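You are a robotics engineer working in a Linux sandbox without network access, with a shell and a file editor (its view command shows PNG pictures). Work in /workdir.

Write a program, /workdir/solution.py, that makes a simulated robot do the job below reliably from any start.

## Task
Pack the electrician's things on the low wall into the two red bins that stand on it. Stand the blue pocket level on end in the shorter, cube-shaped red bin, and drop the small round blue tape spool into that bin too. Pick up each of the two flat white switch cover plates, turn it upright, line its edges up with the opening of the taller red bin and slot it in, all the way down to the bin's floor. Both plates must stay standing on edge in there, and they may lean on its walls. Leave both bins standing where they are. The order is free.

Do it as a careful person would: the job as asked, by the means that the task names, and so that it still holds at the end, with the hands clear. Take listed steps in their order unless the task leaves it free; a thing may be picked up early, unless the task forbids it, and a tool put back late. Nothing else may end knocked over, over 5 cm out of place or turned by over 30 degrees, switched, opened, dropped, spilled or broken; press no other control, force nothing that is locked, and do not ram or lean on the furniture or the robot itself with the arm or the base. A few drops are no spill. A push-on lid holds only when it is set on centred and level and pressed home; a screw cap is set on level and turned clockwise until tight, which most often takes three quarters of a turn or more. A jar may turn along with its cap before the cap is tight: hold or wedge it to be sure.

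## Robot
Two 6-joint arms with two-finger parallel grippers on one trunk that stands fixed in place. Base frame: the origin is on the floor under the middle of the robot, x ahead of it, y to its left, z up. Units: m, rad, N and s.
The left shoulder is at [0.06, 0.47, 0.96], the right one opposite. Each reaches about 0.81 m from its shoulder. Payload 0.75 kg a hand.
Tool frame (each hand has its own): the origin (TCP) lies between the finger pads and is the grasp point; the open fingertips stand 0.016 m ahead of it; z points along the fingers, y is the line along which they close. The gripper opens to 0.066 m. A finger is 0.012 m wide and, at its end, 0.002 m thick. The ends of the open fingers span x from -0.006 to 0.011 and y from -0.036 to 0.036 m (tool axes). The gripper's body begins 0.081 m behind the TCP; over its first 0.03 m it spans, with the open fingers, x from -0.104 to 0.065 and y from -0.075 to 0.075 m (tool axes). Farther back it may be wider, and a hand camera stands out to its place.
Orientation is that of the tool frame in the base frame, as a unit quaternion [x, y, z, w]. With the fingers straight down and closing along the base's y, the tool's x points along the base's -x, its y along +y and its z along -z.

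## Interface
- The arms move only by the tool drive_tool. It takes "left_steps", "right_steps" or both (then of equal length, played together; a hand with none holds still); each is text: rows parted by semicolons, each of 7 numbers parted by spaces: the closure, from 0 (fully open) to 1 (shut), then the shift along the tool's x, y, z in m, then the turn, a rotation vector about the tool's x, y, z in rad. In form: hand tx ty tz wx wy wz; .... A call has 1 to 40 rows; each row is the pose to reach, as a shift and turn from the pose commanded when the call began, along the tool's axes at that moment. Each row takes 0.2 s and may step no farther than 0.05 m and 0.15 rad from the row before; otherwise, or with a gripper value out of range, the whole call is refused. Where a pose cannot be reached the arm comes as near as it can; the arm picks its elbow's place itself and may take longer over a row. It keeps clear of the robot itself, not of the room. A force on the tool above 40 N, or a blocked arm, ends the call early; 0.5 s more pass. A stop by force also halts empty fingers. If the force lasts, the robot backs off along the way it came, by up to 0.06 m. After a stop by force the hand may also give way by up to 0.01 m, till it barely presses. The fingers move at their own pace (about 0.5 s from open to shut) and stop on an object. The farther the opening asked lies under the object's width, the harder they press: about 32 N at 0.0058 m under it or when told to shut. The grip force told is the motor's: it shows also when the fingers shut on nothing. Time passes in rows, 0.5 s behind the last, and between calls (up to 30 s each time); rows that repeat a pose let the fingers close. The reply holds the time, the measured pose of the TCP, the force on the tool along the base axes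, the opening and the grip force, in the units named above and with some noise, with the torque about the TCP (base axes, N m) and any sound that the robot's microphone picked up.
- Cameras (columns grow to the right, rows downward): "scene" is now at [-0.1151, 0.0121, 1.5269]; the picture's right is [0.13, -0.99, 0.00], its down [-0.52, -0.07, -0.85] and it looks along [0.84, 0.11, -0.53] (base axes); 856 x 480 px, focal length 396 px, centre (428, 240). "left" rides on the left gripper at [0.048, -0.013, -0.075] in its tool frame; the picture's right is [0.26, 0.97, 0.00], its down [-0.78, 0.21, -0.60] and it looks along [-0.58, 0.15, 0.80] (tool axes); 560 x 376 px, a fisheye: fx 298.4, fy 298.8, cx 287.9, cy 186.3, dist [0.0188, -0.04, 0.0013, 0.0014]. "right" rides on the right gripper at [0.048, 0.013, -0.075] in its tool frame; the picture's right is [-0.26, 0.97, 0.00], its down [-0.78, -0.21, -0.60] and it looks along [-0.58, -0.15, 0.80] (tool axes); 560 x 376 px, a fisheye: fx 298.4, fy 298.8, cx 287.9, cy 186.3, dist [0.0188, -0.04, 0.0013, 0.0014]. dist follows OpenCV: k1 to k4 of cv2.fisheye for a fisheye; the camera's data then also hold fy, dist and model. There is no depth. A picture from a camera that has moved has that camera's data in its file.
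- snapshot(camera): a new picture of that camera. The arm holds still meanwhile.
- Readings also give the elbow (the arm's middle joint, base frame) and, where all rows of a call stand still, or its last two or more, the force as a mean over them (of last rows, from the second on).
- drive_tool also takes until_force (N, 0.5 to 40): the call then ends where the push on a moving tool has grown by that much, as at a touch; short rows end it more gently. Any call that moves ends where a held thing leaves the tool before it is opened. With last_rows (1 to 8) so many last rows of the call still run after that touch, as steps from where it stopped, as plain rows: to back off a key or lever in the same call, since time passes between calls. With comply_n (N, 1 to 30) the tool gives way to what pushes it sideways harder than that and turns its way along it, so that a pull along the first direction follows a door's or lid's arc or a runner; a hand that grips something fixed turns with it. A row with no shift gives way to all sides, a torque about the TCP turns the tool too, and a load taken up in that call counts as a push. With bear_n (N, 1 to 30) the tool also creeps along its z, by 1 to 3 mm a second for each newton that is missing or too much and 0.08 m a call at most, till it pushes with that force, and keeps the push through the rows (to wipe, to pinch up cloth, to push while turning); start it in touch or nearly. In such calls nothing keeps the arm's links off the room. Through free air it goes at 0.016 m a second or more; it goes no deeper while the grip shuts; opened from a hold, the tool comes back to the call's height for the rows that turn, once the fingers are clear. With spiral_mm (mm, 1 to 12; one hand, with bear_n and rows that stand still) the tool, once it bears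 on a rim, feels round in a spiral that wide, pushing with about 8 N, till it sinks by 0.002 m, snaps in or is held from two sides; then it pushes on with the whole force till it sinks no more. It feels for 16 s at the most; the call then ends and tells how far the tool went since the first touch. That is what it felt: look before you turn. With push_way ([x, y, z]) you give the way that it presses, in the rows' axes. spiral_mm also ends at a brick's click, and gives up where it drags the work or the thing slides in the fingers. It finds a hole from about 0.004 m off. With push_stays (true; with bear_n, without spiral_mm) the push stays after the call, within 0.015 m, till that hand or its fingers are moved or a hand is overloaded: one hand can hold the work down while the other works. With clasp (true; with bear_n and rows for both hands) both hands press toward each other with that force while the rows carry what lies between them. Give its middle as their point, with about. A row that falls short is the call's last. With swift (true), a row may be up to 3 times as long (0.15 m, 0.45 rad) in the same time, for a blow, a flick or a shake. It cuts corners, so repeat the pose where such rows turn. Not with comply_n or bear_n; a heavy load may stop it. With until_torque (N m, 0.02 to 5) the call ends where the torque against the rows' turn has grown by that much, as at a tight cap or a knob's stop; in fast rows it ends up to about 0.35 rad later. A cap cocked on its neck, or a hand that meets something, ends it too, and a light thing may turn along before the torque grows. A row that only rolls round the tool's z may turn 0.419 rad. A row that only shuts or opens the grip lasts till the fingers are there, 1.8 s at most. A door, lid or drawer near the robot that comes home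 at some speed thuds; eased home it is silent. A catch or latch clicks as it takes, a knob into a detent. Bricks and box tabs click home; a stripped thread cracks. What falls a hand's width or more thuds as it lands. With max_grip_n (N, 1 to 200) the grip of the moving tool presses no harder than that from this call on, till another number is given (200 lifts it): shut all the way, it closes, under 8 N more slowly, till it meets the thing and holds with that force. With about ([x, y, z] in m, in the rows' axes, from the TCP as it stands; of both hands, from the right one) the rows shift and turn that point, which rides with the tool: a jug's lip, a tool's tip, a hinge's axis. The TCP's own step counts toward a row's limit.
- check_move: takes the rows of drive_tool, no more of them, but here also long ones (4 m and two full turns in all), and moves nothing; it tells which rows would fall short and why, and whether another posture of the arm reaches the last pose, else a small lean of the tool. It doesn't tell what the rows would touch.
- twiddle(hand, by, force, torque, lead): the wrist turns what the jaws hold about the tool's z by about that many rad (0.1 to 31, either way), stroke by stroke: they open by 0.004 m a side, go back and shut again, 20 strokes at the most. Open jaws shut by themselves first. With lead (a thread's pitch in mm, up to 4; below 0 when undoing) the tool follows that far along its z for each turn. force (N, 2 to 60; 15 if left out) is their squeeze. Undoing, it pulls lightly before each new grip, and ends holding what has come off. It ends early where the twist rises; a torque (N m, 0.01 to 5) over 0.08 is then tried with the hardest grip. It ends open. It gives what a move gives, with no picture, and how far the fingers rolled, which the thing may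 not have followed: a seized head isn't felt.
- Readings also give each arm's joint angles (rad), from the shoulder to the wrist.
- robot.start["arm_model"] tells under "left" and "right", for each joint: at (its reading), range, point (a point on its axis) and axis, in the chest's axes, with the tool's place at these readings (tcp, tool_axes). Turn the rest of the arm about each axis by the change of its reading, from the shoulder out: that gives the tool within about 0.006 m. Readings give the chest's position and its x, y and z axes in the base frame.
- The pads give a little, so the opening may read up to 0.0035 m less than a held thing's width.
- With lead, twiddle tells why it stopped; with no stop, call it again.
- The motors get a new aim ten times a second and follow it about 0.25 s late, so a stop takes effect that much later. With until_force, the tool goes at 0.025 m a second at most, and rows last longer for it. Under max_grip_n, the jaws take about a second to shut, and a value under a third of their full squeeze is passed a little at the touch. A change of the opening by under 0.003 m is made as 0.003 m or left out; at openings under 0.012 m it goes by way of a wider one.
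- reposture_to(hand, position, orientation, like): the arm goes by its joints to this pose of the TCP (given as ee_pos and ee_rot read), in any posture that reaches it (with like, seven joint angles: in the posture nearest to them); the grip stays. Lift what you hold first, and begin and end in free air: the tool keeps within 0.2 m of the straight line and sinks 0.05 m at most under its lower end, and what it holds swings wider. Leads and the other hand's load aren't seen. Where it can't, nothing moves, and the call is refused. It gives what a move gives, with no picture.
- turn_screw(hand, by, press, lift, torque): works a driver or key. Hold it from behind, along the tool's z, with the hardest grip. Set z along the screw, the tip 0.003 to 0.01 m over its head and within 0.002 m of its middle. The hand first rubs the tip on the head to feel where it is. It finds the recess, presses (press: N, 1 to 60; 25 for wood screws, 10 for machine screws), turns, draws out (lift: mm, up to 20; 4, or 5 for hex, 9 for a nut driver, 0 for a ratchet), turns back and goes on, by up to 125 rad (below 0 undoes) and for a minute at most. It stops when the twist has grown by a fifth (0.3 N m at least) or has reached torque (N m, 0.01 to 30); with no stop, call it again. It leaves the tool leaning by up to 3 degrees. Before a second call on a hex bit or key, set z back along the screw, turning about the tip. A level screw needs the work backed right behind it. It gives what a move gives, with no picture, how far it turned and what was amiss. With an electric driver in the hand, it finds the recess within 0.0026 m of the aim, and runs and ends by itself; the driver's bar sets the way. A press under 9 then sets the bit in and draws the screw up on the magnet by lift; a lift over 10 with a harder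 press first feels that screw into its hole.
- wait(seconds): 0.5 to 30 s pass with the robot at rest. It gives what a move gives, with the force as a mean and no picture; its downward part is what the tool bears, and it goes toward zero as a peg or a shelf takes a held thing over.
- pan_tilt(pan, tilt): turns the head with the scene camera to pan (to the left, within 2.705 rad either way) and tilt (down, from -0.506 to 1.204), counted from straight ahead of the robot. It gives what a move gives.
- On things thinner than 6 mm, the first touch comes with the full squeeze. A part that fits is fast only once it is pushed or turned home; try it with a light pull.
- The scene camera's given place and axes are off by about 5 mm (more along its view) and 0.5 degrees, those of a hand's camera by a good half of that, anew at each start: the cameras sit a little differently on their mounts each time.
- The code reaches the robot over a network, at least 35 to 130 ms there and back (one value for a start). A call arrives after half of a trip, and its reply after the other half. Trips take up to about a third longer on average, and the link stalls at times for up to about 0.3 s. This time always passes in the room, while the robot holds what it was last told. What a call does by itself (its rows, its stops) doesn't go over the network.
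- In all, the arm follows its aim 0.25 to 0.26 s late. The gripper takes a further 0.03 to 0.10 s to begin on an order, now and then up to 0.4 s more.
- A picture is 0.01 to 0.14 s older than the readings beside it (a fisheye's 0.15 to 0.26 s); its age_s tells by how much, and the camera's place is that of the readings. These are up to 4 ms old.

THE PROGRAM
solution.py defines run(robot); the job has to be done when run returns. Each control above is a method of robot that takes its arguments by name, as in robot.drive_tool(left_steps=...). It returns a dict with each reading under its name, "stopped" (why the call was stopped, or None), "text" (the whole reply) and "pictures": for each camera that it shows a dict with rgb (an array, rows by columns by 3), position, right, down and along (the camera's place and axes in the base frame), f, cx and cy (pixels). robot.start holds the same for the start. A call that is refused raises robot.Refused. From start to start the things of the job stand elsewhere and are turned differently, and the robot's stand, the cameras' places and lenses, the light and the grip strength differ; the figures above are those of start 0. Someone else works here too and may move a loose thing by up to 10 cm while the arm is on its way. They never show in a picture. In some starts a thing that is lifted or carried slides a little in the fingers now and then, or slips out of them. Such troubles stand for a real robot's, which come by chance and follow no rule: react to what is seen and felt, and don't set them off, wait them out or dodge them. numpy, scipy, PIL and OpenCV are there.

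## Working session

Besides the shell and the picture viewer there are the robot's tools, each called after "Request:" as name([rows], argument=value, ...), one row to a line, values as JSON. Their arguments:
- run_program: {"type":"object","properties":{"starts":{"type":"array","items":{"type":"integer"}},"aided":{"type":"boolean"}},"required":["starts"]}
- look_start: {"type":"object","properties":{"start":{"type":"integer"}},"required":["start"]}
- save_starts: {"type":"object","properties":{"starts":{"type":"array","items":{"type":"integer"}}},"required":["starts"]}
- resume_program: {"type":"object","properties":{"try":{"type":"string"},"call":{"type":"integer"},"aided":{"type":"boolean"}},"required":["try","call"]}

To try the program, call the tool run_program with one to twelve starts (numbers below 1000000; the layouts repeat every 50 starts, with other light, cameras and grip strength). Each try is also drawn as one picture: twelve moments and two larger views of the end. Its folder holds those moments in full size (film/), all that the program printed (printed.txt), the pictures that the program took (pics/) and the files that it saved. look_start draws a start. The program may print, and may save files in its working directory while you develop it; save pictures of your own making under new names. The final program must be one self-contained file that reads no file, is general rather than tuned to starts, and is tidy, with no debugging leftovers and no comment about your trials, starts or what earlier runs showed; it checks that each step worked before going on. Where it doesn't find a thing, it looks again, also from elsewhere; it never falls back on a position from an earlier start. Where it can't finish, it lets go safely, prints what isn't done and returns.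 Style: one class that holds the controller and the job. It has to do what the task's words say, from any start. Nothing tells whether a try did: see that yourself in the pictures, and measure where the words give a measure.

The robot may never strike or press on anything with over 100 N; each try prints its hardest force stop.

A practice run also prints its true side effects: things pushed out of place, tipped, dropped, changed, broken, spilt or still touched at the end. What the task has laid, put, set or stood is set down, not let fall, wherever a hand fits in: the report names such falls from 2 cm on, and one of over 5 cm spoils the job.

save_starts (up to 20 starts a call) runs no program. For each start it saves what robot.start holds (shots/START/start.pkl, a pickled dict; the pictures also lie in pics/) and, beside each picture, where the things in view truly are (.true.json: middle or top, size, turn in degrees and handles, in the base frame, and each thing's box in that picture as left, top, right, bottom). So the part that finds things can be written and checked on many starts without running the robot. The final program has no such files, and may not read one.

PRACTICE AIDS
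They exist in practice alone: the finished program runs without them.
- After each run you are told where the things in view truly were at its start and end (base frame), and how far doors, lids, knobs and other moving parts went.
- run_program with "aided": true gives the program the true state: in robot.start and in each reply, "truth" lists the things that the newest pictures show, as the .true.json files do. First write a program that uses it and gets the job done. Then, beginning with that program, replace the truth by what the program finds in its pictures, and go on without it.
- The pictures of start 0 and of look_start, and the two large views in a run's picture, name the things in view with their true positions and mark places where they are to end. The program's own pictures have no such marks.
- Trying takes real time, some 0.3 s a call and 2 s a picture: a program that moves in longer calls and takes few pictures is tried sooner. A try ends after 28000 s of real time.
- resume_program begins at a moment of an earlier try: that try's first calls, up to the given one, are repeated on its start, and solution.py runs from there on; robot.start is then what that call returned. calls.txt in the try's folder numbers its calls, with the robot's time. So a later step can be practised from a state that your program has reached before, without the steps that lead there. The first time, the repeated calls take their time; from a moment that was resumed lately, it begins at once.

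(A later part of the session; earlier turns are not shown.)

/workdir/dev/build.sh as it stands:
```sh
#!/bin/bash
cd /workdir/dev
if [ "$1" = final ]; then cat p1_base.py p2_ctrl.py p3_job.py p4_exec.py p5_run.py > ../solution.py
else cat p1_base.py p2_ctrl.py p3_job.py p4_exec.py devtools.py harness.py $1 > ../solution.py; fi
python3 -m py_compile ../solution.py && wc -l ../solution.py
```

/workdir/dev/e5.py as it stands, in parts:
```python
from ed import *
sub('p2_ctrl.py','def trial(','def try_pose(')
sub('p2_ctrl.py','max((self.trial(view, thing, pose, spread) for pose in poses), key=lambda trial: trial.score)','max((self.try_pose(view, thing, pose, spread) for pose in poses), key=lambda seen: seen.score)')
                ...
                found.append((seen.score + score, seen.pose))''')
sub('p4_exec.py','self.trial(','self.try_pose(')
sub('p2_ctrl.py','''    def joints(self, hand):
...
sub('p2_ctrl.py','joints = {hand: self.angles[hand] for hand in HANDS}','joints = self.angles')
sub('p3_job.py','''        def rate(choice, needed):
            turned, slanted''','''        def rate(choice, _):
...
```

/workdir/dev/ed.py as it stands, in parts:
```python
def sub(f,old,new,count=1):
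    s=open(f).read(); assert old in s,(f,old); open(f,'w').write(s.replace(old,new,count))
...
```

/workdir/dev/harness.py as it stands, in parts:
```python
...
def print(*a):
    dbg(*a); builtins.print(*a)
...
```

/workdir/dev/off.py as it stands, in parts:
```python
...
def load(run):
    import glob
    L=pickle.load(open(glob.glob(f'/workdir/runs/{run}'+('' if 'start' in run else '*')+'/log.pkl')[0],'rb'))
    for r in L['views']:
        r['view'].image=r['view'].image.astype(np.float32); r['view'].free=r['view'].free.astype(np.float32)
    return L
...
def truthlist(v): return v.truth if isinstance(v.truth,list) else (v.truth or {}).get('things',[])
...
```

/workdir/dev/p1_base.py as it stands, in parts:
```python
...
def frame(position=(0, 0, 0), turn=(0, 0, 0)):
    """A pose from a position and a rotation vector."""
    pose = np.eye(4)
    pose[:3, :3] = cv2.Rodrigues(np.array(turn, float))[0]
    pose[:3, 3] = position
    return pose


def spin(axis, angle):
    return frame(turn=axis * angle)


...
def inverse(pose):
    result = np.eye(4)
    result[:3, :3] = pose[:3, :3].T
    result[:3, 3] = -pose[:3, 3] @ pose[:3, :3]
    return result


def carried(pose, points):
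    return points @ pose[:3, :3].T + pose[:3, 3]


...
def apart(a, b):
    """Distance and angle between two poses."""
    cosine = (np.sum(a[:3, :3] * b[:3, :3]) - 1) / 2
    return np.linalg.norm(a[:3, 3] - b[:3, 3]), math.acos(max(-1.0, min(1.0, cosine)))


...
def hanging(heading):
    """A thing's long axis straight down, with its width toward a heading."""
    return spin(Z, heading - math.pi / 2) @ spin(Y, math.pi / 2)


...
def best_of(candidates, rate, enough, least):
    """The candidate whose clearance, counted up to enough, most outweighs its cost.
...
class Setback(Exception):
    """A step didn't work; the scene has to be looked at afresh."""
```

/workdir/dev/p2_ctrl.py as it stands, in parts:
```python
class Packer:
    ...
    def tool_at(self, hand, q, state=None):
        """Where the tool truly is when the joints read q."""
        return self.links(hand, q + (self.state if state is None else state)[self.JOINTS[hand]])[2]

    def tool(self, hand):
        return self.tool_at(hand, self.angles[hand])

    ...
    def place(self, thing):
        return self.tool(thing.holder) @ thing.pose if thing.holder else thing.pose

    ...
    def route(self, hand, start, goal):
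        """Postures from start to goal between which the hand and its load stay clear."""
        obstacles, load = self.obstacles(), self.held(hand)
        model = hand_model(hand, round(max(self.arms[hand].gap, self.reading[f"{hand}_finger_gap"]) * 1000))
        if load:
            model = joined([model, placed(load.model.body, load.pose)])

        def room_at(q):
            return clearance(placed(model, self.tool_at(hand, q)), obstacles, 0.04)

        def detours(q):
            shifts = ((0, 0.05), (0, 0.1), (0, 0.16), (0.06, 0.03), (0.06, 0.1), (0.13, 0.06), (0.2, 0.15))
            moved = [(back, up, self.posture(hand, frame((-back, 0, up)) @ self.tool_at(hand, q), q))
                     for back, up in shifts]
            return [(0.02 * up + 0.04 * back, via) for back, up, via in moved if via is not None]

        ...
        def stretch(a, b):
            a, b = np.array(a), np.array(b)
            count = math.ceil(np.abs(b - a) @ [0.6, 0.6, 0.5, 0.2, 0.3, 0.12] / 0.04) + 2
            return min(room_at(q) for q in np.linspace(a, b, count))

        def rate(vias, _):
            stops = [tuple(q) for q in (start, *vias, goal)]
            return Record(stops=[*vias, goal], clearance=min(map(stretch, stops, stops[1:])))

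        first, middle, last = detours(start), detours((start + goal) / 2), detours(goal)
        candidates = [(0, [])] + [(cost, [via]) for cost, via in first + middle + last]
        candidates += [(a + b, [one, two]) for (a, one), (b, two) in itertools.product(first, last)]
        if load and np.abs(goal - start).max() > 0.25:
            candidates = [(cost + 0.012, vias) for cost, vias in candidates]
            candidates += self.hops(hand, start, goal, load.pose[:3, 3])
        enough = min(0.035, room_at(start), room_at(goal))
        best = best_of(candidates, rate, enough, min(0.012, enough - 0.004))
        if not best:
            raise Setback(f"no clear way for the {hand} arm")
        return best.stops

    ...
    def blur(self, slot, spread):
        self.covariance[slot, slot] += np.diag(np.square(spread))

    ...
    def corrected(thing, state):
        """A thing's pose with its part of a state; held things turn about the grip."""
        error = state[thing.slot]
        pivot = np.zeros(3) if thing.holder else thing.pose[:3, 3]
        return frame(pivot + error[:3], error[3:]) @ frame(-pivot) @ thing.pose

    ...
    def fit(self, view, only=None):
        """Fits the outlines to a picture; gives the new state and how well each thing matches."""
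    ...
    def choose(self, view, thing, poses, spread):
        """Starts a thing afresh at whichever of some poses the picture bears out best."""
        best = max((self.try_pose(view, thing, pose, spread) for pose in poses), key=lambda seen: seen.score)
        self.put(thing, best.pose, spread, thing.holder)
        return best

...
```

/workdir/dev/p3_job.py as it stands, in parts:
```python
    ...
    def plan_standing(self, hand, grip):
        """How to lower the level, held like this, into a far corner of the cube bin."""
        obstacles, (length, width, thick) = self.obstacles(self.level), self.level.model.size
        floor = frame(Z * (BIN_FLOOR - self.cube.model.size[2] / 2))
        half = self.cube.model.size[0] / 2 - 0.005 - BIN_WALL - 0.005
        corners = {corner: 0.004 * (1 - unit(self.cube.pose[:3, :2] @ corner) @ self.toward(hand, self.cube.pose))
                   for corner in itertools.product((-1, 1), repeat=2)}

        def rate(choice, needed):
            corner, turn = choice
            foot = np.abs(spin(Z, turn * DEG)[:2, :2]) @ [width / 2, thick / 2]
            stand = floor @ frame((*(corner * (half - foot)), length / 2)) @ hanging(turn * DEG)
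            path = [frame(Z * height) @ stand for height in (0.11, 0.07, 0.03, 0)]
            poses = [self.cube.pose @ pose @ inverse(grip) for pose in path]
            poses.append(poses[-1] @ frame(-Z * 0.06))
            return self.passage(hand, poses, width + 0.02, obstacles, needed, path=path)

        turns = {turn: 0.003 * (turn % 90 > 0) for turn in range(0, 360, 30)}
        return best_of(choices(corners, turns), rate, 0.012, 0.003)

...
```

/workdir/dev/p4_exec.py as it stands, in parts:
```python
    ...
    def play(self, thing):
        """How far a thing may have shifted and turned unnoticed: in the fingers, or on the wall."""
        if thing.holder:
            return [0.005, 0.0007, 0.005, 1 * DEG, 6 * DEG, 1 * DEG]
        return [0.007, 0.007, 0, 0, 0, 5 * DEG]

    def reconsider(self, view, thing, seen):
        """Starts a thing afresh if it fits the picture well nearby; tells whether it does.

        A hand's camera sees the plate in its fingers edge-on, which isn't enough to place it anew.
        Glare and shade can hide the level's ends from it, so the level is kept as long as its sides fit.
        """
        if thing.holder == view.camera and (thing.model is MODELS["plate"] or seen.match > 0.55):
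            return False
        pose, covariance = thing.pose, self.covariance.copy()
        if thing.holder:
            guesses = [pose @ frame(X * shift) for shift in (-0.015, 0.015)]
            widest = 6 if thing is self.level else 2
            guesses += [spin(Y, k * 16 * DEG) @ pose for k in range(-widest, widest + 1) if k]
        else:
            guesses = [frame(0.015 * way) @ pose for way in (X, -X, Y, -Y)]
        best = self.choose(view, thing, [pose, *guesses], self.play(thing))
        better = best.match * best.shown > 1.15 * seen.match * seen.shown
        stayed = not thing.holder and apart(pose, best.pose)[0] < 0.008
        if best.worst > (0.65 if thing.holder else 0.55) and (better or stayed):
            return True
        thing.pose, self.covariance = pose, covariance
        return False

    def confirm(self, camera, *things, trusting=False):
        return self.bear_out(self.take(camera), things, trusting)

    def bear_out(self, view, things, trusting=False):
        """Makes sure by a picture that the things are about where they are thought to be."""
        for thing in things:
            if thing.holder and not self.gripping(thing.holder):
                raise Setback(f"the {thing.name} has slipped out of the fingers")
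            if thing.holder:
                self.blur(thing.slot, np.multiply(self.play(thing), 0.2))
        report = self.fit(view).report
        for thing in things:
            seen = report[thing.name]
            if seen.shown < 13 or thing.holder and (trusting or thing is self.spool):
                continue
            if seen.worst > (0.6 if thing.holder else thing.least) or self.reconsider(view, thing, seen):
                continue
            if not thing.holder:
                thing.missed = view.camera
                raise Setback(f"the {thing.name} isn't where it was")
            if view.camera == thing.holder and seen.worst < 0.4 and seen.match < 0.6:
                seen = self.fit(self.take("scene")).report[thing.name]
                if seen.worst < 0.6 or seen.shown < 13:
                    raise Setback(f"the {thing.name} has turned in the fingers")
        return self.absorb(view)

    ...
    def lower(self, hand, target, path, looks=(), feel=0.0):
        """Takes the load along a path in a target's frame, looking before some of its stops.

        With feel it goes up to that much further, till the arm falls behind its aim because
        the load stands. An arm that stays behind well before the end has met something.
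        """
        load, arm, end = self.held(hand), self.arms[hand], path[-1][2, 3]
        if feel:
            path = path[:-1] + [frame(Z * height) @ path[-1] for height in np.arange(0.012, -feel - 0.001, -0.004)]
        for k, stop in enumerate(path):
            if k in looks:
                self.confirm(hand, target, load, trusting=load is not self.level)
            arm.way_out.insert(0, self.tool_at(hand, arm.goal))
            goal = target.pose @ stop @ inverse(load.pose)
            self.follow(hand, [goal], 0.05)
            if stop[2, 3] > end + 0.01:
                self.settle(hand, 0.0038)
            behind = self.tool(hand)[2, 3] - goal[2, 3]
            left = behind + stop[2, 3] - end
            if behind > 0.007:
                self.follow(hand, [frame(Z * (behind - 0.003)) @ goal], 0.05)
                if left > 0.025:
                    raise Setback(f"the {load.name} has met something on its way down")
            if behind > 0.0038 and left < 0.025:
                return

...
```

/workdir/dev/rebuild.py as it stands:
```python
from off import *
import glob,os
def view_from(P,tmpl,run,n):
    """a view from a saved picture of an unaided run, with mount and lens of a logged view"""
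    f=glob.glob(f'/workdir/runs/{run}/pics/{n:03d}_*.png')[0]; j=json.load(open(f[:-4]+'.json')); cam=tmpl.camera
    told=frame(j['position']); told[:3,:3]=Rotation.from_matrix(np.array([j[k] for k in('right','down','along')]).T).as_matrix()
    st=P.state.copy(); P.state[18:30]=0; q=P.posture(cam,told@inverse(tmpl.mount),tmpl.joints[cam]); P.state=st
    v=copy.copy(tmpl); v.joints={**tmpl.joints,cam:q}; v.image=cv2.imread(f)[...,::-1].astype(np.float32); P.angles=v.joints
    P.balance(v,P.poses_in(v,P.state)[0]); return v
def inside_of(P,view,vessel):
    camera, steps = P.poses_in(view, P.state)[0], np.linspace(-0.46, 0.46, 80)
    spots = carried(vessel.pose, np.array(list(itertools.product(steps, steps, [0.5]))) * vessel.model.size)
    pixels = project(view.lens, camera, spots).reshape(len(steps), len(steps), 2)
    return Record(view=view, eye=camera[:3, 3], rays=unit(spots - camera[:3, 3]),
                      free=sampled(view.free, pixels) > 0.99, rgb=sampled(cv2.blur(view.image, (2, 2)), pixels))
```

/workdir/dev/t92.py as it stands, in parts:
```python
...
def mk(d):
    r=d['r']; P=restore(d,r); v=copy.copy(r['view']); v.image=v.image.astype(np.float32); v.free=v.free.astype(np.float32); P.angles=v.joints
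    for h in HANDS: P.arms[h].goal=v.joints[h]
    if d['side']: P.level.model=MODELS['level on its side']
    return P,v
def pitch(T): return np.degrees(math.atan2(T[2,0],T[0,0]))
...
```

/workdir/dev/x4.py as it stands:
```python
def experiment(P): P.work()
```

```bash
cd /workdir/dev; cat ed.py; python3 - <<'E'
from ed import sub
# 1. route
sub('p2_ctrl.py','''        """Postures from start to goal between which the hand and its load stay clear."""
''','''        """Postures from start to goal between which the hand and its load stay clear.

        Where the way begins or ends in a tight place, the room wanted grows with the distance from there.
        """
''')
sub('p2_ctrl.py','''        def detours(q):
''','''        def rooms_at(q):
            """The clearance, and how far it is from what is wanted."""
            spot, space = self.tool_at(hand, q)[:3, 3], room_at(q)
            return space, space - min(enough, *(tight + 0.3 * np.linalg.norm(spot - end) for end, tight in ends))

        def detours(q):
''')
sub('p2_ctrl.py','''            return min(room_at(q) for q in np.linspace(a, b, count))

        def rate(vias, _):
            stops = [tuple(q) for q in (start, *vias, goal)]
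            return Record(stops=[*vias, goal], clearance=min(map(stretch, stops, stops[1:])))

''','''            return np.min([rooms_at(q) for q in np.linspace(a, b, count)], 0)

        def rate(vias, _):
            stops = [tuple(q) for q in (start, *vias, goal)]
            space, spare = np.min(list(map(stretch, stops, stops[1:])), 0)
            return space > least and Record(stops=[*vias, goal], clearance=enough + spare)

        ends = [(self.tool_at(hand, q)[:3, 3], room_at(q)) for q in (start, goal)]
        enough, least = 0.035, min(0.012, *(tight - 0.004 for _, tight in ends))
''')
sub('p2_ctrl.py','''        enough = min(0.035, room_at(start), room_at(goal))
        best = best_of(candidates, rate, enough, min(0.012, enough - 0.004))
''','''        best = best_of(candidates, rate, enough, -enough)
''')
# 2. level entry nearer the middle
sub('p3_job.py','''        """How to lower the level, held like this, into a far corner of the cube bin."""
''','''        """How to lower the level, held like this, past the cube bin's rim and on into a far corner."""
''')
sub('p3_job.py','''            stand = floor @ frame((*(corner * (half - foot)), length / 2)) @ hanging(turn * DEG)
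            path = [frame(Z * height) @ stand for height in (0.11, 0.07, 0.03, 0)]
''','''            path = [floor @ frame((*(corner * (half - foot) * out), length / 2 + height)) @ hanging(turn * DEG)
                    for out, height in ((0.5, 0.11), (0.5, 0.07), (0.85, 0.03), (1, 0))]
''')
# 3. always refit the level
sub('p4_exec.py','''        A hand's camera sees the plate in its fingers edge-on, which isn't enough to place it anew.
        Glare and shade can hide the level's ends from it, so the level is kept as long as its sides fit.
        """
        if thing.holder == view.camera and (thing.model is MODELS["plate"] or seen.match > 0.55):
''','''        A hand's camera sees the plate in its fingers edge-on, which isn't enough to place it anew.
        """
        if thing.holder == view.camera and thing.model is MODELS["plate"]:
''')
sub('p4_exec.py','''            if seen.worst > (0.6 if thing.holder else thing.least) or self.reconsider(view, thing, seen):
''','''            sure = 0.9 if thing is self.level and thing.holder == view.camera else 0.6 if thing.holder else thing.least
            if seen.worst > sure or self.reconsider(view, thing, seen):
''')
# 4. bin shifts
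sub('p4_exec.py','''                self.confirm(hand, target, load, trusting=load is not self.level)
''','''                before = target.pose
                self.confirm(hand, target, load, trusting=load is not self.level)
                if apart(before, target.pose)[0] > 0.008:
                    raise Setback(f"the {target.name} has shifted")
''')
E
grep -n "self.lower(" p*.py | grep -v old; sed -n '/def lay_down/,/def pack_level/p' p4_exec.py; grep -n "def route" -A12 devtools.py harness.py | head -40
```

```text
def sub(f,old,new,count=1):
    s=open(f).read(); assert old in s,(f,old); open(f,'w').write(s.replace(old,new,count))
def cut(f,a,b,new):
    s=open(f).read(); i=s.index(a); j=s.index(b,i) if b else len(s); open(f,'w').write(s[:i]+new+s[j:])
p4_exec.py:289:            self.lower(hand, self.bin_for(self.held(hand)), plan.path, looks, feel)
p4_exec.py:299:        self.lower(hand, self.wall, plan.path)
    def lay_down(self, hand, *places, **options):
        """Lays the load on the wall, at the best of some places."""
        load = self.held(hand)
        plan = self.arrive(hand, lambda: self.plan_laying(hand, *places, **options), load)
        self.lower(hand, self.wall, plan.path)
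        self.release(hand, plan.gap)
        spot = (*load.pose[:2, 3], WALL_TOP + load.model.size[2] / 2)
        self.put(load, frame(spot, Z * heading_of(load.pose[:3, 0])), self.play(load))
        self.arms[hand].way_out = plan.poses[-1:]
        self.back_out(hand)
        self.confirm(hand, load)

    def put_back(self, hand):
        """Lays a load that can't be packed now down about where it was picked up."""
        x, y = self.held(hand).lay_at[:2, 3]
        self.lay_down(hand, costs((0.022, 0.03, 0.042, 0.056, 0.07), 0.05, x - self.wall.pose[0, 3]),
                      costs(y + np.array([0, -0.015, 0.015, -0.04, 0.04, -0.08, 0.08]), 0.05, y))

    # ------------------------------------------------------------ the level and the spool

    def pack_level(self):
harness.py:66:    def route(s,h,a,b):
harness.py-67-        r=super().route(h,a,b)
harness.py-68-        if s.held(h): dbg('   ROUTE',[tuple(int(x) for x in carried(s.tool_at(h,q),s.held(h).pose[:3,3])*1e3) for q in [a]+r])
harness.py-69-        return r
harness.py-70-    def stroke(s,h,p,hold,press):
harness.py-71-        a=p.pose; r=super().stroke(h,p,hold,press); dbg('   STROKE press %.0f turned %.0f short %.0f'%(press*1e3,apart(a,p.pose)[1]/DEG,r/DEG)); return r
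harness.py-72-    def distrust(s,h):
harness.py-73-        dbg('   DISTRUST',h); super().distrust(h)
harness.py-74-    def release(s,h,g):
harness.py-75-        s.err(h,'release'); return super().release(h,g)
harness.py-76-    def set_gap(s,h,g,**o):
harness.py-77-        super().set_gap(h,g,**o); dbg('   c%d gap %.3f -> %.4f'%(s.calls,g,s.reading[h+'_finger_gap']))
harness.py-78-    def arrive(s,h,mk,*th,**o):
```

```bash
cd /workdir/dev; cat > t94.py <<'E'
from t92 import *
import sys
def foot(P): return carried(P.place(P.level),X*0.085*-np.sign(P.place(P.level)[2,0] or 1))
def run(P,v,tag,quiet=True):
    lv=P.level; a=lv.pose; took=[]
    orig=P.reconsider
    def rec(view,thing,seen):
        r=orig(view,thing,seen); took.append(r); return r
    P.reconsider=rec; P.take=lambda c: (_ for _ in ()).throw(Setback('second look'))
    f=P.fit(v); plain=P.corrected(lv,f.state)
    try: P.bear_out(v,[lv])
    except Setback as e: print(tag,'SETBACK',e); return
    d=np.linalg.norm(carried(plain,X*.085)-carried(lv.pose,X*.085)); s=P.fit(v).report['level']
    err=''
    tr=[k for k in truthlist(v) if k['name']=='pocket level'] if hasattr(v,'truth') and quiet else []
    if tr:
        T=inverse(P.tool('left')); c=np.array(tr[0]['centre']); 
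        err='centre err before %s after %s'%tuple(np.round((carried(P.tool('left'),p[:3,3])-c)*1e3).astype(int) for p in (plain,lv.pose))
    if not quiet or any(took) and d>0.008: print(tag,'took',took,'foot moved %.0f mm, turn %.1f'%(d*1e3,pitch(plain)-pitch(lv.pose)),'-> %.2f/%.2f'%(s.match,s.worst),err)
    return any(took)
if sys.argv[1]=='0':
    L=load('059_start507'); tm={r['n']:r['view'] for r in L['views']}
    for n,k in ((53,10),(59,12),(63,13)):
        P,_=at(L,10); v=view_from(P,tm[k],'054_start507',n); run(P,v,f'fail {n}',False)
n=0
for i,d in list(enumerate(D))[int(sys.argv[1])::2]:
    P,v=mk(d); n+=bool(run(P,v,f"{i} {d['run'][:3]}_{d['run'][9:]} v{d['n']} z{P.place(P.level)[2,3]:.3f}"))
print('refits',n)
E
export OMP_NUM_THREADS=1 OPENBLAS_NUM_THREADS=1; (python3 t94.py 0 > /tmp/o0 2>&1 & python3 t94.py 1 > /tmp/o1 2>&1; wait); cat /tmp/o0 /tmp/o1 | cut -c1-170
```

```text
fail 53 took [True] foot moved 15 mm, turn 4.6 -> 0.93/0.90 
fail 59 took [True] foot moved 25 mm, turn 7.5 -> 0.97/0.95 
fail 63 took [True] foot moved 20 mm, turn 5.7 -> 0.99/0.98 
14 033_120 v19 z1.070 took [True] foot moved 11 mm, turn 0.6 -> 0.93/0.85 centre err before [ 7 11  4] after [ 9 10 -6]
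90 035_154 v12 z1.030 took [True] foot moved 12 mm, turn 1.0 -> 0.87/0.69 centre err before [ 0 -2  0] after [  1  -3 -11]
132 036_163 v10 z1.072 took [True] foot moved 17 mm, turn 2.2 -> 0.85/0.70 centre err before [2 2 6] after [ 6  0 -9]
174 037_163 v10 z1.072 took [True] foot moved 13 mm, turn 0.6 -> 0.88/0.76 centre err before [3 2 4] after [ 6  0 -8]
186 037_174 v10 z1.072 took [True] foot moved 16 mm, turn 2.9 -> 0.86/0.74 centre err before [-5  3  4] after [-1  4 -9]
234 040_104 v10 z1.070 took [True] foot moved 13 mm, turn 1.5 -> 0.83/0.68 centre err before [-7  2 -4] after [ -6   1 -16]
276 041_101 v16 z1.071 took [True] foot moved 13 mm, turn 5.5 -> 0.96/0.92 centre err before [-3  3  2] after [2 5 0]
324 043_84 v13 z0.990 took [True] foot moved 29 mm, turn 3.0 -> 0.75/0.71 centre err before [-2 10  0] after [ 1  9 27]
352 044_120 v11 z1.072 took [True] foot moved 18 mm, turn 7.0 -> 0.99/0.97 centre err before [4 9 0] after [12  8  0]
354 044_120 v15 z1.033 took [True] foot moved 10 mm, turn 0.9 -> 0.87/0.74 centre err before [10  9  1] after [11  9 -9]
370 044_184 v10 z1.071 took [True] foot moved 10 mm, turn 1.0 -> 0.83/0.65 centre err before [-3 11 -1] after [ -1  10 -11]
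refits 29
115 035_160 v16 z1.069 took [True] foot moved 9 mm, turn 1.4 -> 0.89/0.79 centre err before [3 3 1] after [ 4  2 -7]
153 036_169 v10 z1.072 took [True] foot moved 12 mm, turn 2.6 -> 0.88/0.77 centre err before [-7  2  4] after [-4  2 -6]
175 037_163 v12 z1.032 took [True] foot moved 9 mm, turn 0.4 -> 0.88/0.76 centre err before [4 1 0] after [ 6  0 -9]
187 037_174 v12 z1.031 took [True] foot moved 9 mm, turn 1.0 -> 0.86/0.75 centre err before [-3  3  0] after [-2  3 -9]
353 044_120 v13 z1.070 took [True] foot moved 10 mm, turn 0.8 -> 0.87/0.74 centre err before [10  9  1] after [11  8 -9]
355 044_120 v16 z0.991 took [True] foot moved 9 mm, turn -0.1 -> 0.83/0.72 centre err before [12 10  2] after [12 10 -8]
363 044_163 v14 z1.030 took [True] foot moved 11 mm, turn 0.8 -> 0.87/0.73 centre err before [4 1 1] after [ 5  0 -9]
371 044_184 v12 z1.030 took [True] foot moved 11 mm, turn 0.8 -> 0.84/0.66 centre err before [-3 11 -1] after [ -1  11 -12]
433 059_507 v9 z0.916 took [True] foot moved 28 mm, turn 10.7 -> 0.97/0.96 centre err before [ 6  6 12] after [9 2 1]
refits 24
```

```bash
cd /workdir/dev; python3 - <<'E'
from ed import sub
sub('p4_exec.py','''        A hand's camera sees the plate in its fingers edge-on, which isn't enough to place it anew.
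        """
        if thing.holder == view.camera and thing.model is MODELS["plate"]:
''','''        A hand's camera sees the plate in its fingers edge-on, which isn't enough to place it anew.
        Glare and shade can hide the level's ends from it, so the level is kept as long as its sides fit.
        """
        if thing.holder == view.camera and (thing.model is MODELS["plate"] or seen.match > 0.55):
''')
sub('p4_exec.py','''            sure = 0.9 if thing is self.level and thing.holder == view.camera else 0.6 if thing.holder else thing.least
            if seen.worst > sure or self.reconsider(view, thing, seen):
''','''            if seen.worst > (0.6 if thing.holder else thing.least) or self.reconsider(view, thing, seen):
''')
sub('p4_exec.py','''    def confirm(self, camera, *things, trusting=False):
''','''    def follow_swing(self, view):
        """The level can swing about the grip by its weight; it is turned so if it then fits plainly better."""
        level, pose, covariance = self.level, self.level.pose, self.covariance.copy()
        seen = self.fit(view, [level]).report[level.name]
        spread = np.multiply(self.play(level), [0.3, 1, 0.3, 1, 0.7, 1])
        best = self.choose(view, level, [spin(Y, k * 8 * DEG) @ pose for k in range(-3, 4)], spread)
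        better = best.match * best.shown > 1.15 * seen.match * seen.shown
        if not (better and best.worst > 0.75 and apart(pose, best.pose)[1] > 3 * DEG):
            level.pose, self.covariance = pose, covariance

    def confirm(self, camera, *things, trusting=False):
''')
sub('p4_exec.py','''                self.blur(thing.slot, np.multiply(self.play(thing), 0.2))
''','''                self.blur(thing.slot, np.multiply(self.play(thing), 0.2))
            if thing is self.level and thing.holder == view.camera:
                self.follow_swing(view)
''')
s=open('t94.py').read()
s=s.replace("    P.reconsider=rec;","""    fs=P.follow_swing
    def fsw(view):
        p=lv.pose; fs(view); took.append('swing' if lv.pose is not p else '')
    P.follow_swing=fsw
    P.reconsider=rec;""").replace("any(took) and d>0.008","any(took)")
open('t94.py','w').write(s)
E
export OMP_NUM_THREADS=1 OPENBLAS_NUM_THREADS=1; (python3 t94.py 0 > /tmp/o0 2>&1 & python3 t94.py 1 > /tmp/o1 2>&1; wait); cat /tmp/o0 /tmp/o1 | cut -c1-170
```

```text
fail 53 took ['swing'] foot moved 15 mm, turn 5.0 -> 0.95/0.92 
fail 59 took ['swing'] foot moved 23 mm, turn 8.3 -> 0.94/0.90 
fail 63 took ['swing'] foot moved 18 mm, turn 5.6 -> 0.97/0.96 
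186 037_174 v10 z1.072 took ['', True] foot moved 16 mm, turn 2.9 -> 0.86/0.74 centre err before [-5  3  4] after [-1  4 -9]
276 041_101 v16 z1.071 took ['swing'] foot moved 13 mm, turn 5.5 -> 0.96/0.92 centre err before [-3  3  2] after [1 5 1]
332 043_85 v10 z1.067 took ['swing'] foot moved 6 mm, turn -356.8 -> 0.94/0.88 centre err before [-1  7 -1] after [-1  8 -1]
352 044_120 v11 z1.072 took ['swing'] foot moved 18 mm, turn 7.1 -> 0.98/0.97 centre err before [4 9 0] after [12  8  0]
404 047_105 v13 z0.991 took ['swing'] foot moved 9 mm, turn -2.9 -> 0.87/0.79 centre err before [5 6 0] after [ 2  7 -5]
refits 5
361 044_163 v10 z1.072 took ['swing'] foot moved 14 mm, turn 5.4 -> 0.98/0.97 centre err before [0 1 0] after [5 0 1]
433 059_507 v9 z0.916 took ['swing'] foot moved 28 mm, turn 10.8 -> 0.97/0.96 centre err before [ 6  6 12] after [9 2 1]
refits 2
```

```bash
cd /workdir/dev; ./build.sh x4.py
```

```text
2195 ../solution.py
```

Request:
run_program(starts=[507,510,184,163,128,54], aided=true)

```text
start 507: the program ran to its end; ended at 455 s after 361 calls; force stops 0; side effects: none; picture: runs/063_start507/film.png
truly, at the start (base frame, m): pocket level middle [0.557, 0.135, 0.883], turned 55.0 degrees; thread tape spool middle [0.547, -0.023, 0.878], turned 6.0 degrees; switch cover plate middle [0.55, -0.33, 0.875], turned -90.0 degrees; switch cover plate middle [0.56, -0.447, 0.875], turned -90.0 degrees; tall parts bin middle [0.552, -0.171, 0.939], turned -82.0 degrees
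truly, at the end (base frame, m): pocket level middle [0.603, 0.425, 0.961], turned 172.0 degrees; parts bin top [0.569, 0.437, 0.876], turned 109.0 degrees; thread tape spool middle [0.555, 0.443, 0.882], turned 34.0 degrees; switch cover plate middle [0.55, -0.168, 0.933], turned 3.0 degrees; tall parts bin top [0.552, -0.169, 0.876], turned -81.0 degrees; switch cover plate middle [0.564, -0.168, 0.933], turned 6.0 degrees; bottle cap middle [0.575, -0.691, 1.162], turned -90.0 degrees; steel water bottle middle [0.575, -0.691, 0.997], turned -90.0 degrees; sealed wire nut pack middle [0.564, -0.576, 0.906], turned -100.0 degrees; shed door key middle [0.531, 0.619, 0.873], turned to -0.0 degrees (shut -22.0, open 22.0); parts bin middle [0.569, 0.437, 0.919], turned 109.0 degrees; key bunch middle [0.57, 0.557, 0.879], turned -90.0 degrees; side door key middle [0.57, 0.639, 0.873], turned to 0.0 degrees (shut -22.0, open 22.0)
truly, parts that move: front door key turns from -22 (shut) to 22 (open) degrees: 0 at the start, 0 to 0 on the way, 0 at the end; shed door key turns from -22 (shut) to 22 (open) degrees: -0 at the start, -0 to -0 on the way, -0 at the end; side door key turns from -22 (shut) to 22 (open) degrees: 0 at the start, 0 to 0 on the way, 0 at the end
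Setback: the left arm was stopped: stopped in row 6 (left hand): the held thing left the tool; the commanded pose is now the measured one
calls 361 pictures 81 real 452 s sim 455.1

start 510: the program ran to its end; ended at 382 s after 293 calls; force stops 1, the hardest at 40 N; side effects: none; picture: runs/063_start510/film.png
truly, at the start (base frame, m): pocket level middle [0.586, 0.26, 0.883], turned -78.0 degrees; thread tape spool middle [0.55, 0.095, 0.878], turned -77.0 degrees; switch cover plate middle [0.559, -0.317, 0.875], turned 148.0 degrees; switch cover plate middle [0.56, -0.447, 0.875], turned -90.0 degrees; tall parts bin middle [0.579, -0.154, 0.939], turned -94.0 degrees
truly, at the end (base frame, m): pocket level middle [0.607, 0.422, 0.961], turned 136.0 degrees; parts bin top [0.576, 0.44, 0.876], turned -170.0 degrees; thread tape spool middle [0.564, 0.441, 0.882], turned -151.0 degrees; switch cover plate middle [0.58, -0.152, 0.933], turned -10.0 degrees; tall parts bin top [0.58, -0.15, 0.876], turned -94.0 degrees; switch cover plate middle [0.607, -0.157, 0.933], turned 176.0 degrees; bottle cap middle [0.575, -0.69, 1.162], turned -90.0 degrees; steel water bottle middle [0.575, -0.69, 0.997], turned -90.0 degrees; sealed wire nut pack middle [0.564, -0.576, 0.906], turned -100.0 degrees; shed door key middle [0.531, 0.619, 0.873], turned to -0.0 degrees (shut -22.0, open 22.0); parts bin middle [0.576, 0.44, 0.919], turned -170.0 degrees; key bunch middle [0.57, 0.557, 0.879], turned -90.0 degrees; side door key middle [0.57, 0.639, 0.873], turned to 0.0 degrees (shut -22.0, open 22.0)
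truly, parts that move: shed door key turns from -22 (shut) to 22 (open) degrees: -0 at the start, -0 to -0 on the way, -0 at the end; side door key turns from -22 (shut) to 22 (open) degrees: 0 at the start, 0 to 0 on the way, 0 at the end; front door key turns from -22 (shut) to 22 (open) degrees: 0 at the start, 0 to 0 on the way, 0 at the end
calls 293 pictures 62 real 396 s sim 381.7

start 184: the program ran to its end; ended at 374 s after 308 calls; force stops 0; side effects: none; picture: runs/063_start184/film.png
truly, at the start (base frame, m): pocket level middle [0.564, 0.254, 0.883], turned 52.0 degrees; thread tape spool middle [0.542, 0.084, 0.878], turned 28.0 degrees; switch cover plate middle [0.565, -0.236, 0.875], turned 138.0 degrees; switch cover plate middle [0.56, -0.397, 0.875], turned -90.0 degrees; tall parts bin middle [0.573, -0.093, 0.939], turned -110.0 degrees
truly, at the end (base frame, m): pocket level middle [0.591, 0.416, 0.961], turned -167.0 degrees; parts bin top [0.558, 0.432, 0.876], turned 18.0 degrees; thread tape spool middle [0.545, 0.438, 0.882], turned 48.0 degrees; switch cover plate middle [0.573, -0.089, 0.933], turned -26.0 degrees; tall parts bin top [0.573, -0.093, 0.876], turned -110.0 degrees; switch cover plate middle [0.587, -0.097, 0.933], turned 159.0 degrees; bottle cap middle [0.575, -0.641, 1.162], turned -90.0 degrees; steel water bottle middle [0.575, -0.641, 0.997], turned -90.0 degrees; parts bin middle [0.558, 0.432, 0.919], turned 18.0 degrees; sealed wire nut pack middle [0.564, -0.526, 0.906], turned -100.0 degrees; shed door key middle [0.531, 0.669, 0.873], turned to -0.0 degrees (shut -22.0, open 22.0); key bunch middle [0.57, 0.607, 0.879], turned -90.0 degrees; side door key middle [0.57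, 0.689, 0.873], turned to 0.0 degrees (shut -22.0, open 22.0)
truly, parts that move: shed door key turns from -22 (shut) to 22 (open) degrees: -0 at the start, -0 to -0 on the way, -0 at the end; side door key turns from -22 (shut) to 22 (open) degrees: 0 at the start, 0 to 0 on the way, 0 at the end; front door key turns from -22 (shut) to 22 (open) degrees: 0 at the start, 0 to 0 on the way, 0 at the end
calls 308 pictures 69 real 379 s sim 373.9

start 163: the program ran to its end; ended at 494 s after 381 calls; force stops 0; side effects: none; picture: runs/063_start163/film.png
truly, at the start (base frame, m): pocket level middle [0.582, 0.254, 0.883], turned 78.0 degrees; thread tape spool middle [0.561, 0.002, 0.878], turned -40.0 degrees; switch cover plate middle [0.55, -0.33, 0.875], turned -90.0 degrees; tall parts bin top [0.575, -0.171, 0.876], turned 158.0 degrees; switch cover plate middle [0.56, -0.447, 0.875], turned -90.0 degrees; tall parts bin middle [0.575, -0.171, 0.939], turned 158.0 degrees; shed door key middle [0.531, 0.619, 0.873], turned to -0.0 degrees (shut -22.0, open 22.0); side door key middle [0.57, 0.639, 0.873], turned to 0.0 degrees (shut -22.0, open 22.0); key bunch middle [0.57, 0.557, 0.879], turned -90.0 degrees
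truly, at the end (base frame, m): pocket level middle [0.597, 0.396, 0.961], turned 138.0 degrees; parts bin top [0.571, 0.42, 0.876], turned -90.0 degrees; thread tape spool middle [0.562, 0.43, 0.882], turned -17.0 degrees; switch cover plate middle [0.55, -0.156, 0.933], turned -19.0 degrees; tall parts bin top [0.548, -0.155, 0.876], turned 170.0 degrees; switch cover plate middle [0.548, -0.141, 0.933], turned 88.0 degrees; bottle cap middle [0.575, -0.691, 1.162], turned -90.0 degrees; steel water bottle middle [0.575, -0.691, 0.997], turned -90.0 degrees; sealed wire nut pack middle [0.564, -0.576, 0.906], turned -100.0 degrees; shed door key middle [0.531, 0.619, 0.873], turned to -0.0 degrees (shut -22.0, open 22.0); key bunch middle [0.57, 0.557, 0.879], turned -90.0 degrees; parts bin middle [0.571, 0.42, 0.919], turned -90.0 degrees; side door key middle [0.57, 0.639, 0.873], turned to 0.0 degrees (shut -22.0, open 22.0)
truly, parts that move: shed door key turns from -22 (shut) to 22 (open) degrees: -0 at the start, -0 to -0 on the way, -0 at the end; side door key turns from -22 (shut) to 22 (open) degrees: 0 at the start, 0 to 0 on the way, 0 at the end; front door key turns from -22 (shut) to 22 (open) degrees: 0 at the start, 0 to 0 on the way, 0 at the end
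Setback: the tall bin isn't where it was
calls 381 pictures 84 real 519 s sim 493.6

start 128: the program ran to its end; ended at 336 s after 259 calls; force stops 0; side effects: none; picture: runs/063_start128/film.png
truly, at the start (base frame, m): pocket level middle [0.568, 0.386, 0.883], turned -141.0 degrees; thread tape spool middle [0.583, 0.144, 0.878], turned 174.0 degrees; switch cover plate middle [0.578, -0.133, 0.875], turned -156.0 degrees; switch cover plate middle [0.571, -0.344, 0.875], turned 172.0 degrees; bottle cap middle [0.575, -0.59, 1.162], turned -90.0 degrees; steel water bottle middle [0.575, -0.59, 0.997], turned -90.0 degrees; sealed wire nut pack middle [0.564, -0.476, 0.906], turned -100.0 degrees; tall parts bin middle [0.586, 0.027, 0.939], turned -80.0 degrees; parts bin middle [0.585, 0.53, 0.919], turned 177.0 degrees
truly, at the end (base frame, m): pocket level middle [0.613, 0.551, 0.961], turned 29.0 degrees; parts bin top [0.585, 0.53, 0.876], turned 176.0 degrees; thread tape spool middle [0.579, 0.521, 0.882], turned -144.0 degrees; switch cover plate middle [0.593, 0.027, 0.933], turned 76.0 degrees; switch cover plate middle [0.596, 0.013, 0.933], turned 97.0 degrees; bottle cap middle [0.575, -0.59, 1.162], turned -90.0 degrees; steel water bottle middle [0.575, -0.59, 0.997], turned -90.0 degrees; sealed wire nut pack middle [0.564, -0.476, 0.906], turned -100.0 degrees; parts bin middle [0.585, 0.53, 0.919], turned 176.0 degrees; shed door key middle [0.531, 0.719, 0.873], turned to -0.0 degrees (shut -22.0, open 22.0); key bunch middle [0.57, 0.657, 0.879], turned -90.0 degrees; brad box middle [0.575, -0.782, 0.939], turned -62.0 degrees; pin nail box middle [0.585, -0.7, 0.881], turned 10.0 degrees
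truly, parts that move: shed door key turns from -22 (shut) to 22 (open) degrees: -0 at the start, -0 to -0 on the way, -0 at the end; front door key turns from -22 (shut) to 22 (open) degrees: 0 at the start, 0 to 0 on the way, 0 at the end; side door key turns from -22 (shut) to 22 (open) degrees: 0 at the start, 0 to 0 on the way, 0 at the end
calls 259 pictures 54 real 352 s sim 336.2

start 54: the program ran to its end; ended at 526 s after 397 calls; force stops 0; side effects: none; picture: runs/063_start54/film.png
truly, at the start (base frame, m): pocket level middle [0.59, 0.138, 0.883], turned 106.0 degrees; thread tape spool middle [0.598, -0.091, 0.878], turned -3.0 degrees; switch cover plate middle [0.55, -0.38, 0.875], turned -90.0 degrees; switch cover plate middle [0.56, -0.497, 0.875], turned -90.0 degrees; tall parts bin middle [0.57, -0.25, 0.939], turned -90.0 degrees
truly, at the end (base frame, m): pocket level middle [0.591, 0.358, 0.961], turned 23.0 degrees; parts bin top [0.559, 0.373, 0.876], turned 15.0 degrees; thread tape spool middle [0.544, 0.379, 0.882], turned 30.0 degrees; switch cover plate middle [0.569, -0.252, 0.933], turned -3.0 degrees; tall parts bin top [0.573, -0.25, 0.876], turned -90.0 degrees; switch cover plate middle [0.594, -0.256, 0.932], turned -180.0 degrees; bottle cap middle [0.575, -0.741, 1.162], turned -90.0 degrees; shed door key middle [0.531, 0.569, 0.873], turned to -0.0 degrees (shut -22.0, open 22.0); sealed wire nut pack middle [0.564, -0.626, 0.906], turned -100.0 degrees; steel water bottle middle [0.575, -0.741, 0.997], turned -90.0 degrees; key bunch middle [0.57, 0.507, 0.879], turned -90.0 degrees; side door key middle [0.57, 0.589, 0.873], turned to 0.0 degrees (shut -22.0, open 22.0); parts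 bin middle [0.559, 0.373, 0.919], turned 15.0 degrees
truly, parts that move: shed door key turns from -22 (shut) to 22 (open) degrees: -0 at the start, -0 to -0 on the way, -0 at the end; side door key turns from -22 (shut) to 22 (open) degrees: 0 at the start, 0 to 0 on the way, 0 at the end; front door key turns from -22 (shut) to 22 (open) degrees: 0 at the start, 0 to 0 on the way, 0 at the end
calls 397 pictures 87 real 554 s sim 525.7
```

```bash
cd /workdir/dev; grep -n -B14 -A3 "Setback" ../runs/063_start163/debug.txt | cut -c1-230; echo ======; grep -n -B4 -A3 "STOP" ../runs/063_start510/debug.txt | cut -c1-230; echo =====; grep -h "ROUTE" ../runs/063_start510/debug.txt | sed -n 2,3p | cut -c1-230
```

```text
121- v68 c288 scene sur 0 wall 0.99/36; tall 0.88/67 (5,-1,0,1°); cube 0.96/53 (5,3,1,-0°); leve 0.87/29 (7,4,-0,54°); firs 0.66/32 (6,-4,-0,-0°);
122- v69 c291 scene sur 0 wall 0.98/37; tall 0.85/68 (5,-1,0,1°); cube 0.96/53 (6,3,1,-0°); leve 0.89/29 (7,4,-0,56°); firs 0.90/27 (5,-4,-0,0°);
123- v70 c294 scene sur 0 wall 0.99/37; tall 0.88/68 (5,-1,0,1°); cube 0.96/53 (6,3,1,-0°); leve 0.89/29 (8,4,-0,58°); firs 0.95/21 (5,-4,-0,0°);
124-   c295 gap 0.000 -> 0.0046
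125- v71 c298 scene sur 0 wall 0.99/36; tall 0.88/68 (5,-1,0,1°); cube 0.96/53 (6,3,1,-0°); leve 0.90/29 (8,4,-0,59°); firs 0.98/24 (5,-3,0,-0°);
126-   ROUTE [(542, -433, 911), (546, -433, 934), (550, -428, 944), (554, -417, 951), (558, -405, 957), (562, -393, 963), (566, -382, 968), (570, -382, 972), (574, -382, 977)]
127-   ROUTE [(574, -382, 977), (574, -382, 977), (574, -382, 977), (574, -382, 976), (574, -382, 976)]
128-   SHOWN v73 0.95/0.94/34
129- v73 c315 scene sur 0 wall 0.98/44; tall 0.85/68 (5,-1,0,1°); cube 0.95/53 (6,3,1,-0°); leve 0.90/29 (8,4,-0,61°); firs 0.94/34 (4,-2,1,2°);
130-  PLAN tall bin 0.4s ('cl 0.0051', array([ 0.74,  0.47,  0.89, -0.7 ,  1.26, -1.85]), array([180.,  12.]), 'drop 21', 'hold 41')
131-   ROUTE [(575, -377, 971), (574, -341, 1060), (574, -305, 1093), (574, -269, 1112), (573, -234, 1120), (573, -198, 1117), (573, -162, 1085)]
132- v74 c324 right sur 0 firs 0.00/12 (12,-4,6,-12°);
133- v75 c326 scene sur 0 wall 0.99/38; tall 0.89/52 (5,-1,0,1°); cube 0.95/53 (6,3,1,-0°); leve 0.93/28 (8,4,-0,62°);
134-   RECONSIDER v76 tall bin 0.00/0.00/13 False moved 0 mm 0°
135:Setback: the tall bin isn't where it was
136- v77 c338 scene sur 0 wall 0.99/34; tall 0.91/52 (5,-1,1,0°); cube 0.96/53 (6,3,1,-0°); leve 0.93/28 (8,4,-0,63°);
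137-   ROUTE [(573, -162, 1085), (573, -180, 1115), (574, -273, 1108), (574, -366, 1075), (574, -366, 977)]
138-   ROUTE [(574, -366, 977), (574, -366, 977), (574, -366, 977), (574, -366, 977), (574, -366, 977)]
======
107- v60 c270 right sur 4 firs 0.94/8 (2,-1,-0,-5°);
108- v61 c274 right sur 2 tall 0.94/35 (4,0,1,0°); firs 0.74/4 (2,-2,-0,-17°);
109-   release right at [ 0.5988 -0.1412  1.015 ] err [ 0.7 -1.   1.4] 0.6° F [34.8, 11.6, 7.6] gap 0.0043
110-   c277 gap 0.013 -> 0.0132
111:   STOP 278 stopped in row 3 (right hand): the force on the tool passed its limit at 40 N (the readings are from after the stop); the commanded pose is now the measured one
112-   c285 gap 0.066 -> 0.0659
113-   RECONSIDER v62 tall bin 0.51/0.11/136 True moved 4 mm 1°
114- v62 c290 right sur 1 tall 0.95/139 (5,-0,1,0°); cube 0.85/38 (4,3,0,-0°);
=====
   ROUTE [(555, 98, 912), (559, 144, 912), (564, 190, 912), (569, 236, 912), (573, 283, 912)]
   ROUTE [(573, 283, 912), (513, 283, 1012), (509, 450, 1032), (569, 450, 1002)]
```

```bash
cd /workdir/dev; sed -n '139,175p' ../runs/063_start163/debug.txt | cut -c1-200; grep -n "TRUTH.*tall" ../runs/063_start163/debug.txt | cut -c1-200; sed -n '/def turn_upright/,/def find_slotted/p' p4_exec.py
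```

```text
   SHOWN v79 0.98/0.98/32
 v79 c351 scene sur 0 wall 0.98/41; tall 0.91/70 (5,-1,1,1°); cube 0.97/53 (6,3,1,-0°); leve 0.80/28 (6,2,-0,33°); firs 0.98/32 (4,-3,2,-3°);
  PLAN tall bin 0.4s ('cl 0.0066', array([ 0.8 ,  0.54,  0.83, -0.79,  1.25, -2.06]), array([180.,  12.]), 'drop 26', 'hold 56')
   ROUTE [(565, -378, 978), (563, -330, 1069), (561, -282, 1100), (559, -234, 1114), (558, -185, 1113), (556, -137, 1078)]
 v80 c359 right sur 0 
 v81 c361 scene sur 0 wall 0.99/32; tall 0.91/44 (5,-1,1,1°); cube 0.97/53 (5,3,1,-0°); leve 0.82/28 (6,2,-0,33°);
 v82 c365 right sur 0 
 v83 c369 right sur 0 
   release right at [ 0.5659 -0.1441  1.0182] err [-1.7  2.6  1.5] 0.6° F [2.9, 4.5, 5.4] gap 0.0044
   c372 gap 0.013 -> 0.0134
   c375 gap 0.066 -> 0.0660
 v84 c378 right sur 1 tall 0.95/143 (5,-2,1,0°); cube 0.77/39 (5,3,1,-0°);
   TRUTH v84 [('switch c', (0.55, -0.156, 0.933), -19.0), ('switch c', (0.548, -0.141, 0.933), 88.0), ('tall par', (0.548, -0.155, 0.939), 170.0)]
   SLOTTED first plate planned [180.  12.] est [ -0. -14.  -6.] lean 0 true [-2.  1. -6.] [  2. -14.  -6.]
calls 381 pictures 84 real 519 s sim 493.6
offsets [-1.   0.5 -0.6  1.8  0.1 -3.1  0.3  0.3 -0.5 -1.4 -0.8 -3. ]
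90:   TRUTH v50 [('switch c', (0.576, -0.172, 0.933), -110.0), ('tall par', (0.575, -0.171, 0.939), 158.0)]
151:   TRUTH v84 [('switch c', (0.55, -0.156, 0.933), -19.0), ('switch c', (0.548, -0.141, 0.933), 88.0), ('tall par', (0.548, -0.155, 0.939), 170.0)]
    def turn_upright(self, hand, plate):
        """Turns a plate upright well beside its bin. If it has shifted in the fingers, the head finds out how."""
        slotting = self.plan_slotting(hand, plate, [(0, inverse(plate.pose))])
        if not slotting:
            self.holds = [(cost + 0.003 * (hold is plate.hold), hold) for cost, hold in self.holds]
            self.put_back(hand)
            raise Setback(f"the {plate.name} can't be slotted in as it is held")
        self.travel(hand, self.beside_bin(hand, slotting, costs(range(-60, 106, 15), 0.00002, 15)))
        view = self.take(hand)
        self.blur(plate.slot, np.multiply(self.play(plate), 0.2))
        if not self.gripping(hand) or self.fit(view).report[plate.name].worst > 0.6:
            self.bear_out(view, [plate])
            return
        guesses = [spin(Y, angle * DEG) @ frame(Z * out) @ plate.pose
                   for angle in range(-96, 97, 16) for out in (0, 0.01)]
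        for heading in (55, 80, 30):
            headings = costs((heading - 12, heading, heading + 12), 0.0003, heading)
            self.travel(hand, self.beside_bin(hand, slotting, headings))
            view, before = self.take("scene"), plate.pose
            seen = self.choose(view, plate, guesses, self.play(plate))
            if seen.worst < 0.7 or seen.shown < 14:
                plate.pose = before
                continue
            self.absorb(view)
            if seen.shown > 18:
                return

    def pack_plate(self, plate):
        hand, tall = "right", self.tall
        self.take_turn(hand)
        if not plate.packed:
            self.calibrate(hand, tall, plate)
            if not plate.holder:
                self.fetch_plate(hand, plate)
            self.turn_upright(hand, plate)
            plan = self.arrive(hand, lambda: self.plan_slotting(hand, plate, [(0, inverse(plate.pose))]), tall, plate,
                               second_look=True)
            self.put_in(hand, plan, (2, 4))
            plate.stand = plan.stand
            above = self.stand_off(hand, self.tool(hand), Z * 0.055)
            self.arms[hand].way_out = [above, self.stand_off(hand, above, Z * 0.01 - 0.04 * self.toward(hand, above))]
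            self.back_out(hand)
        self.find_slotted(self.peer(hand, tall), plate)

    def find_slotted(self, inside, plate):
```

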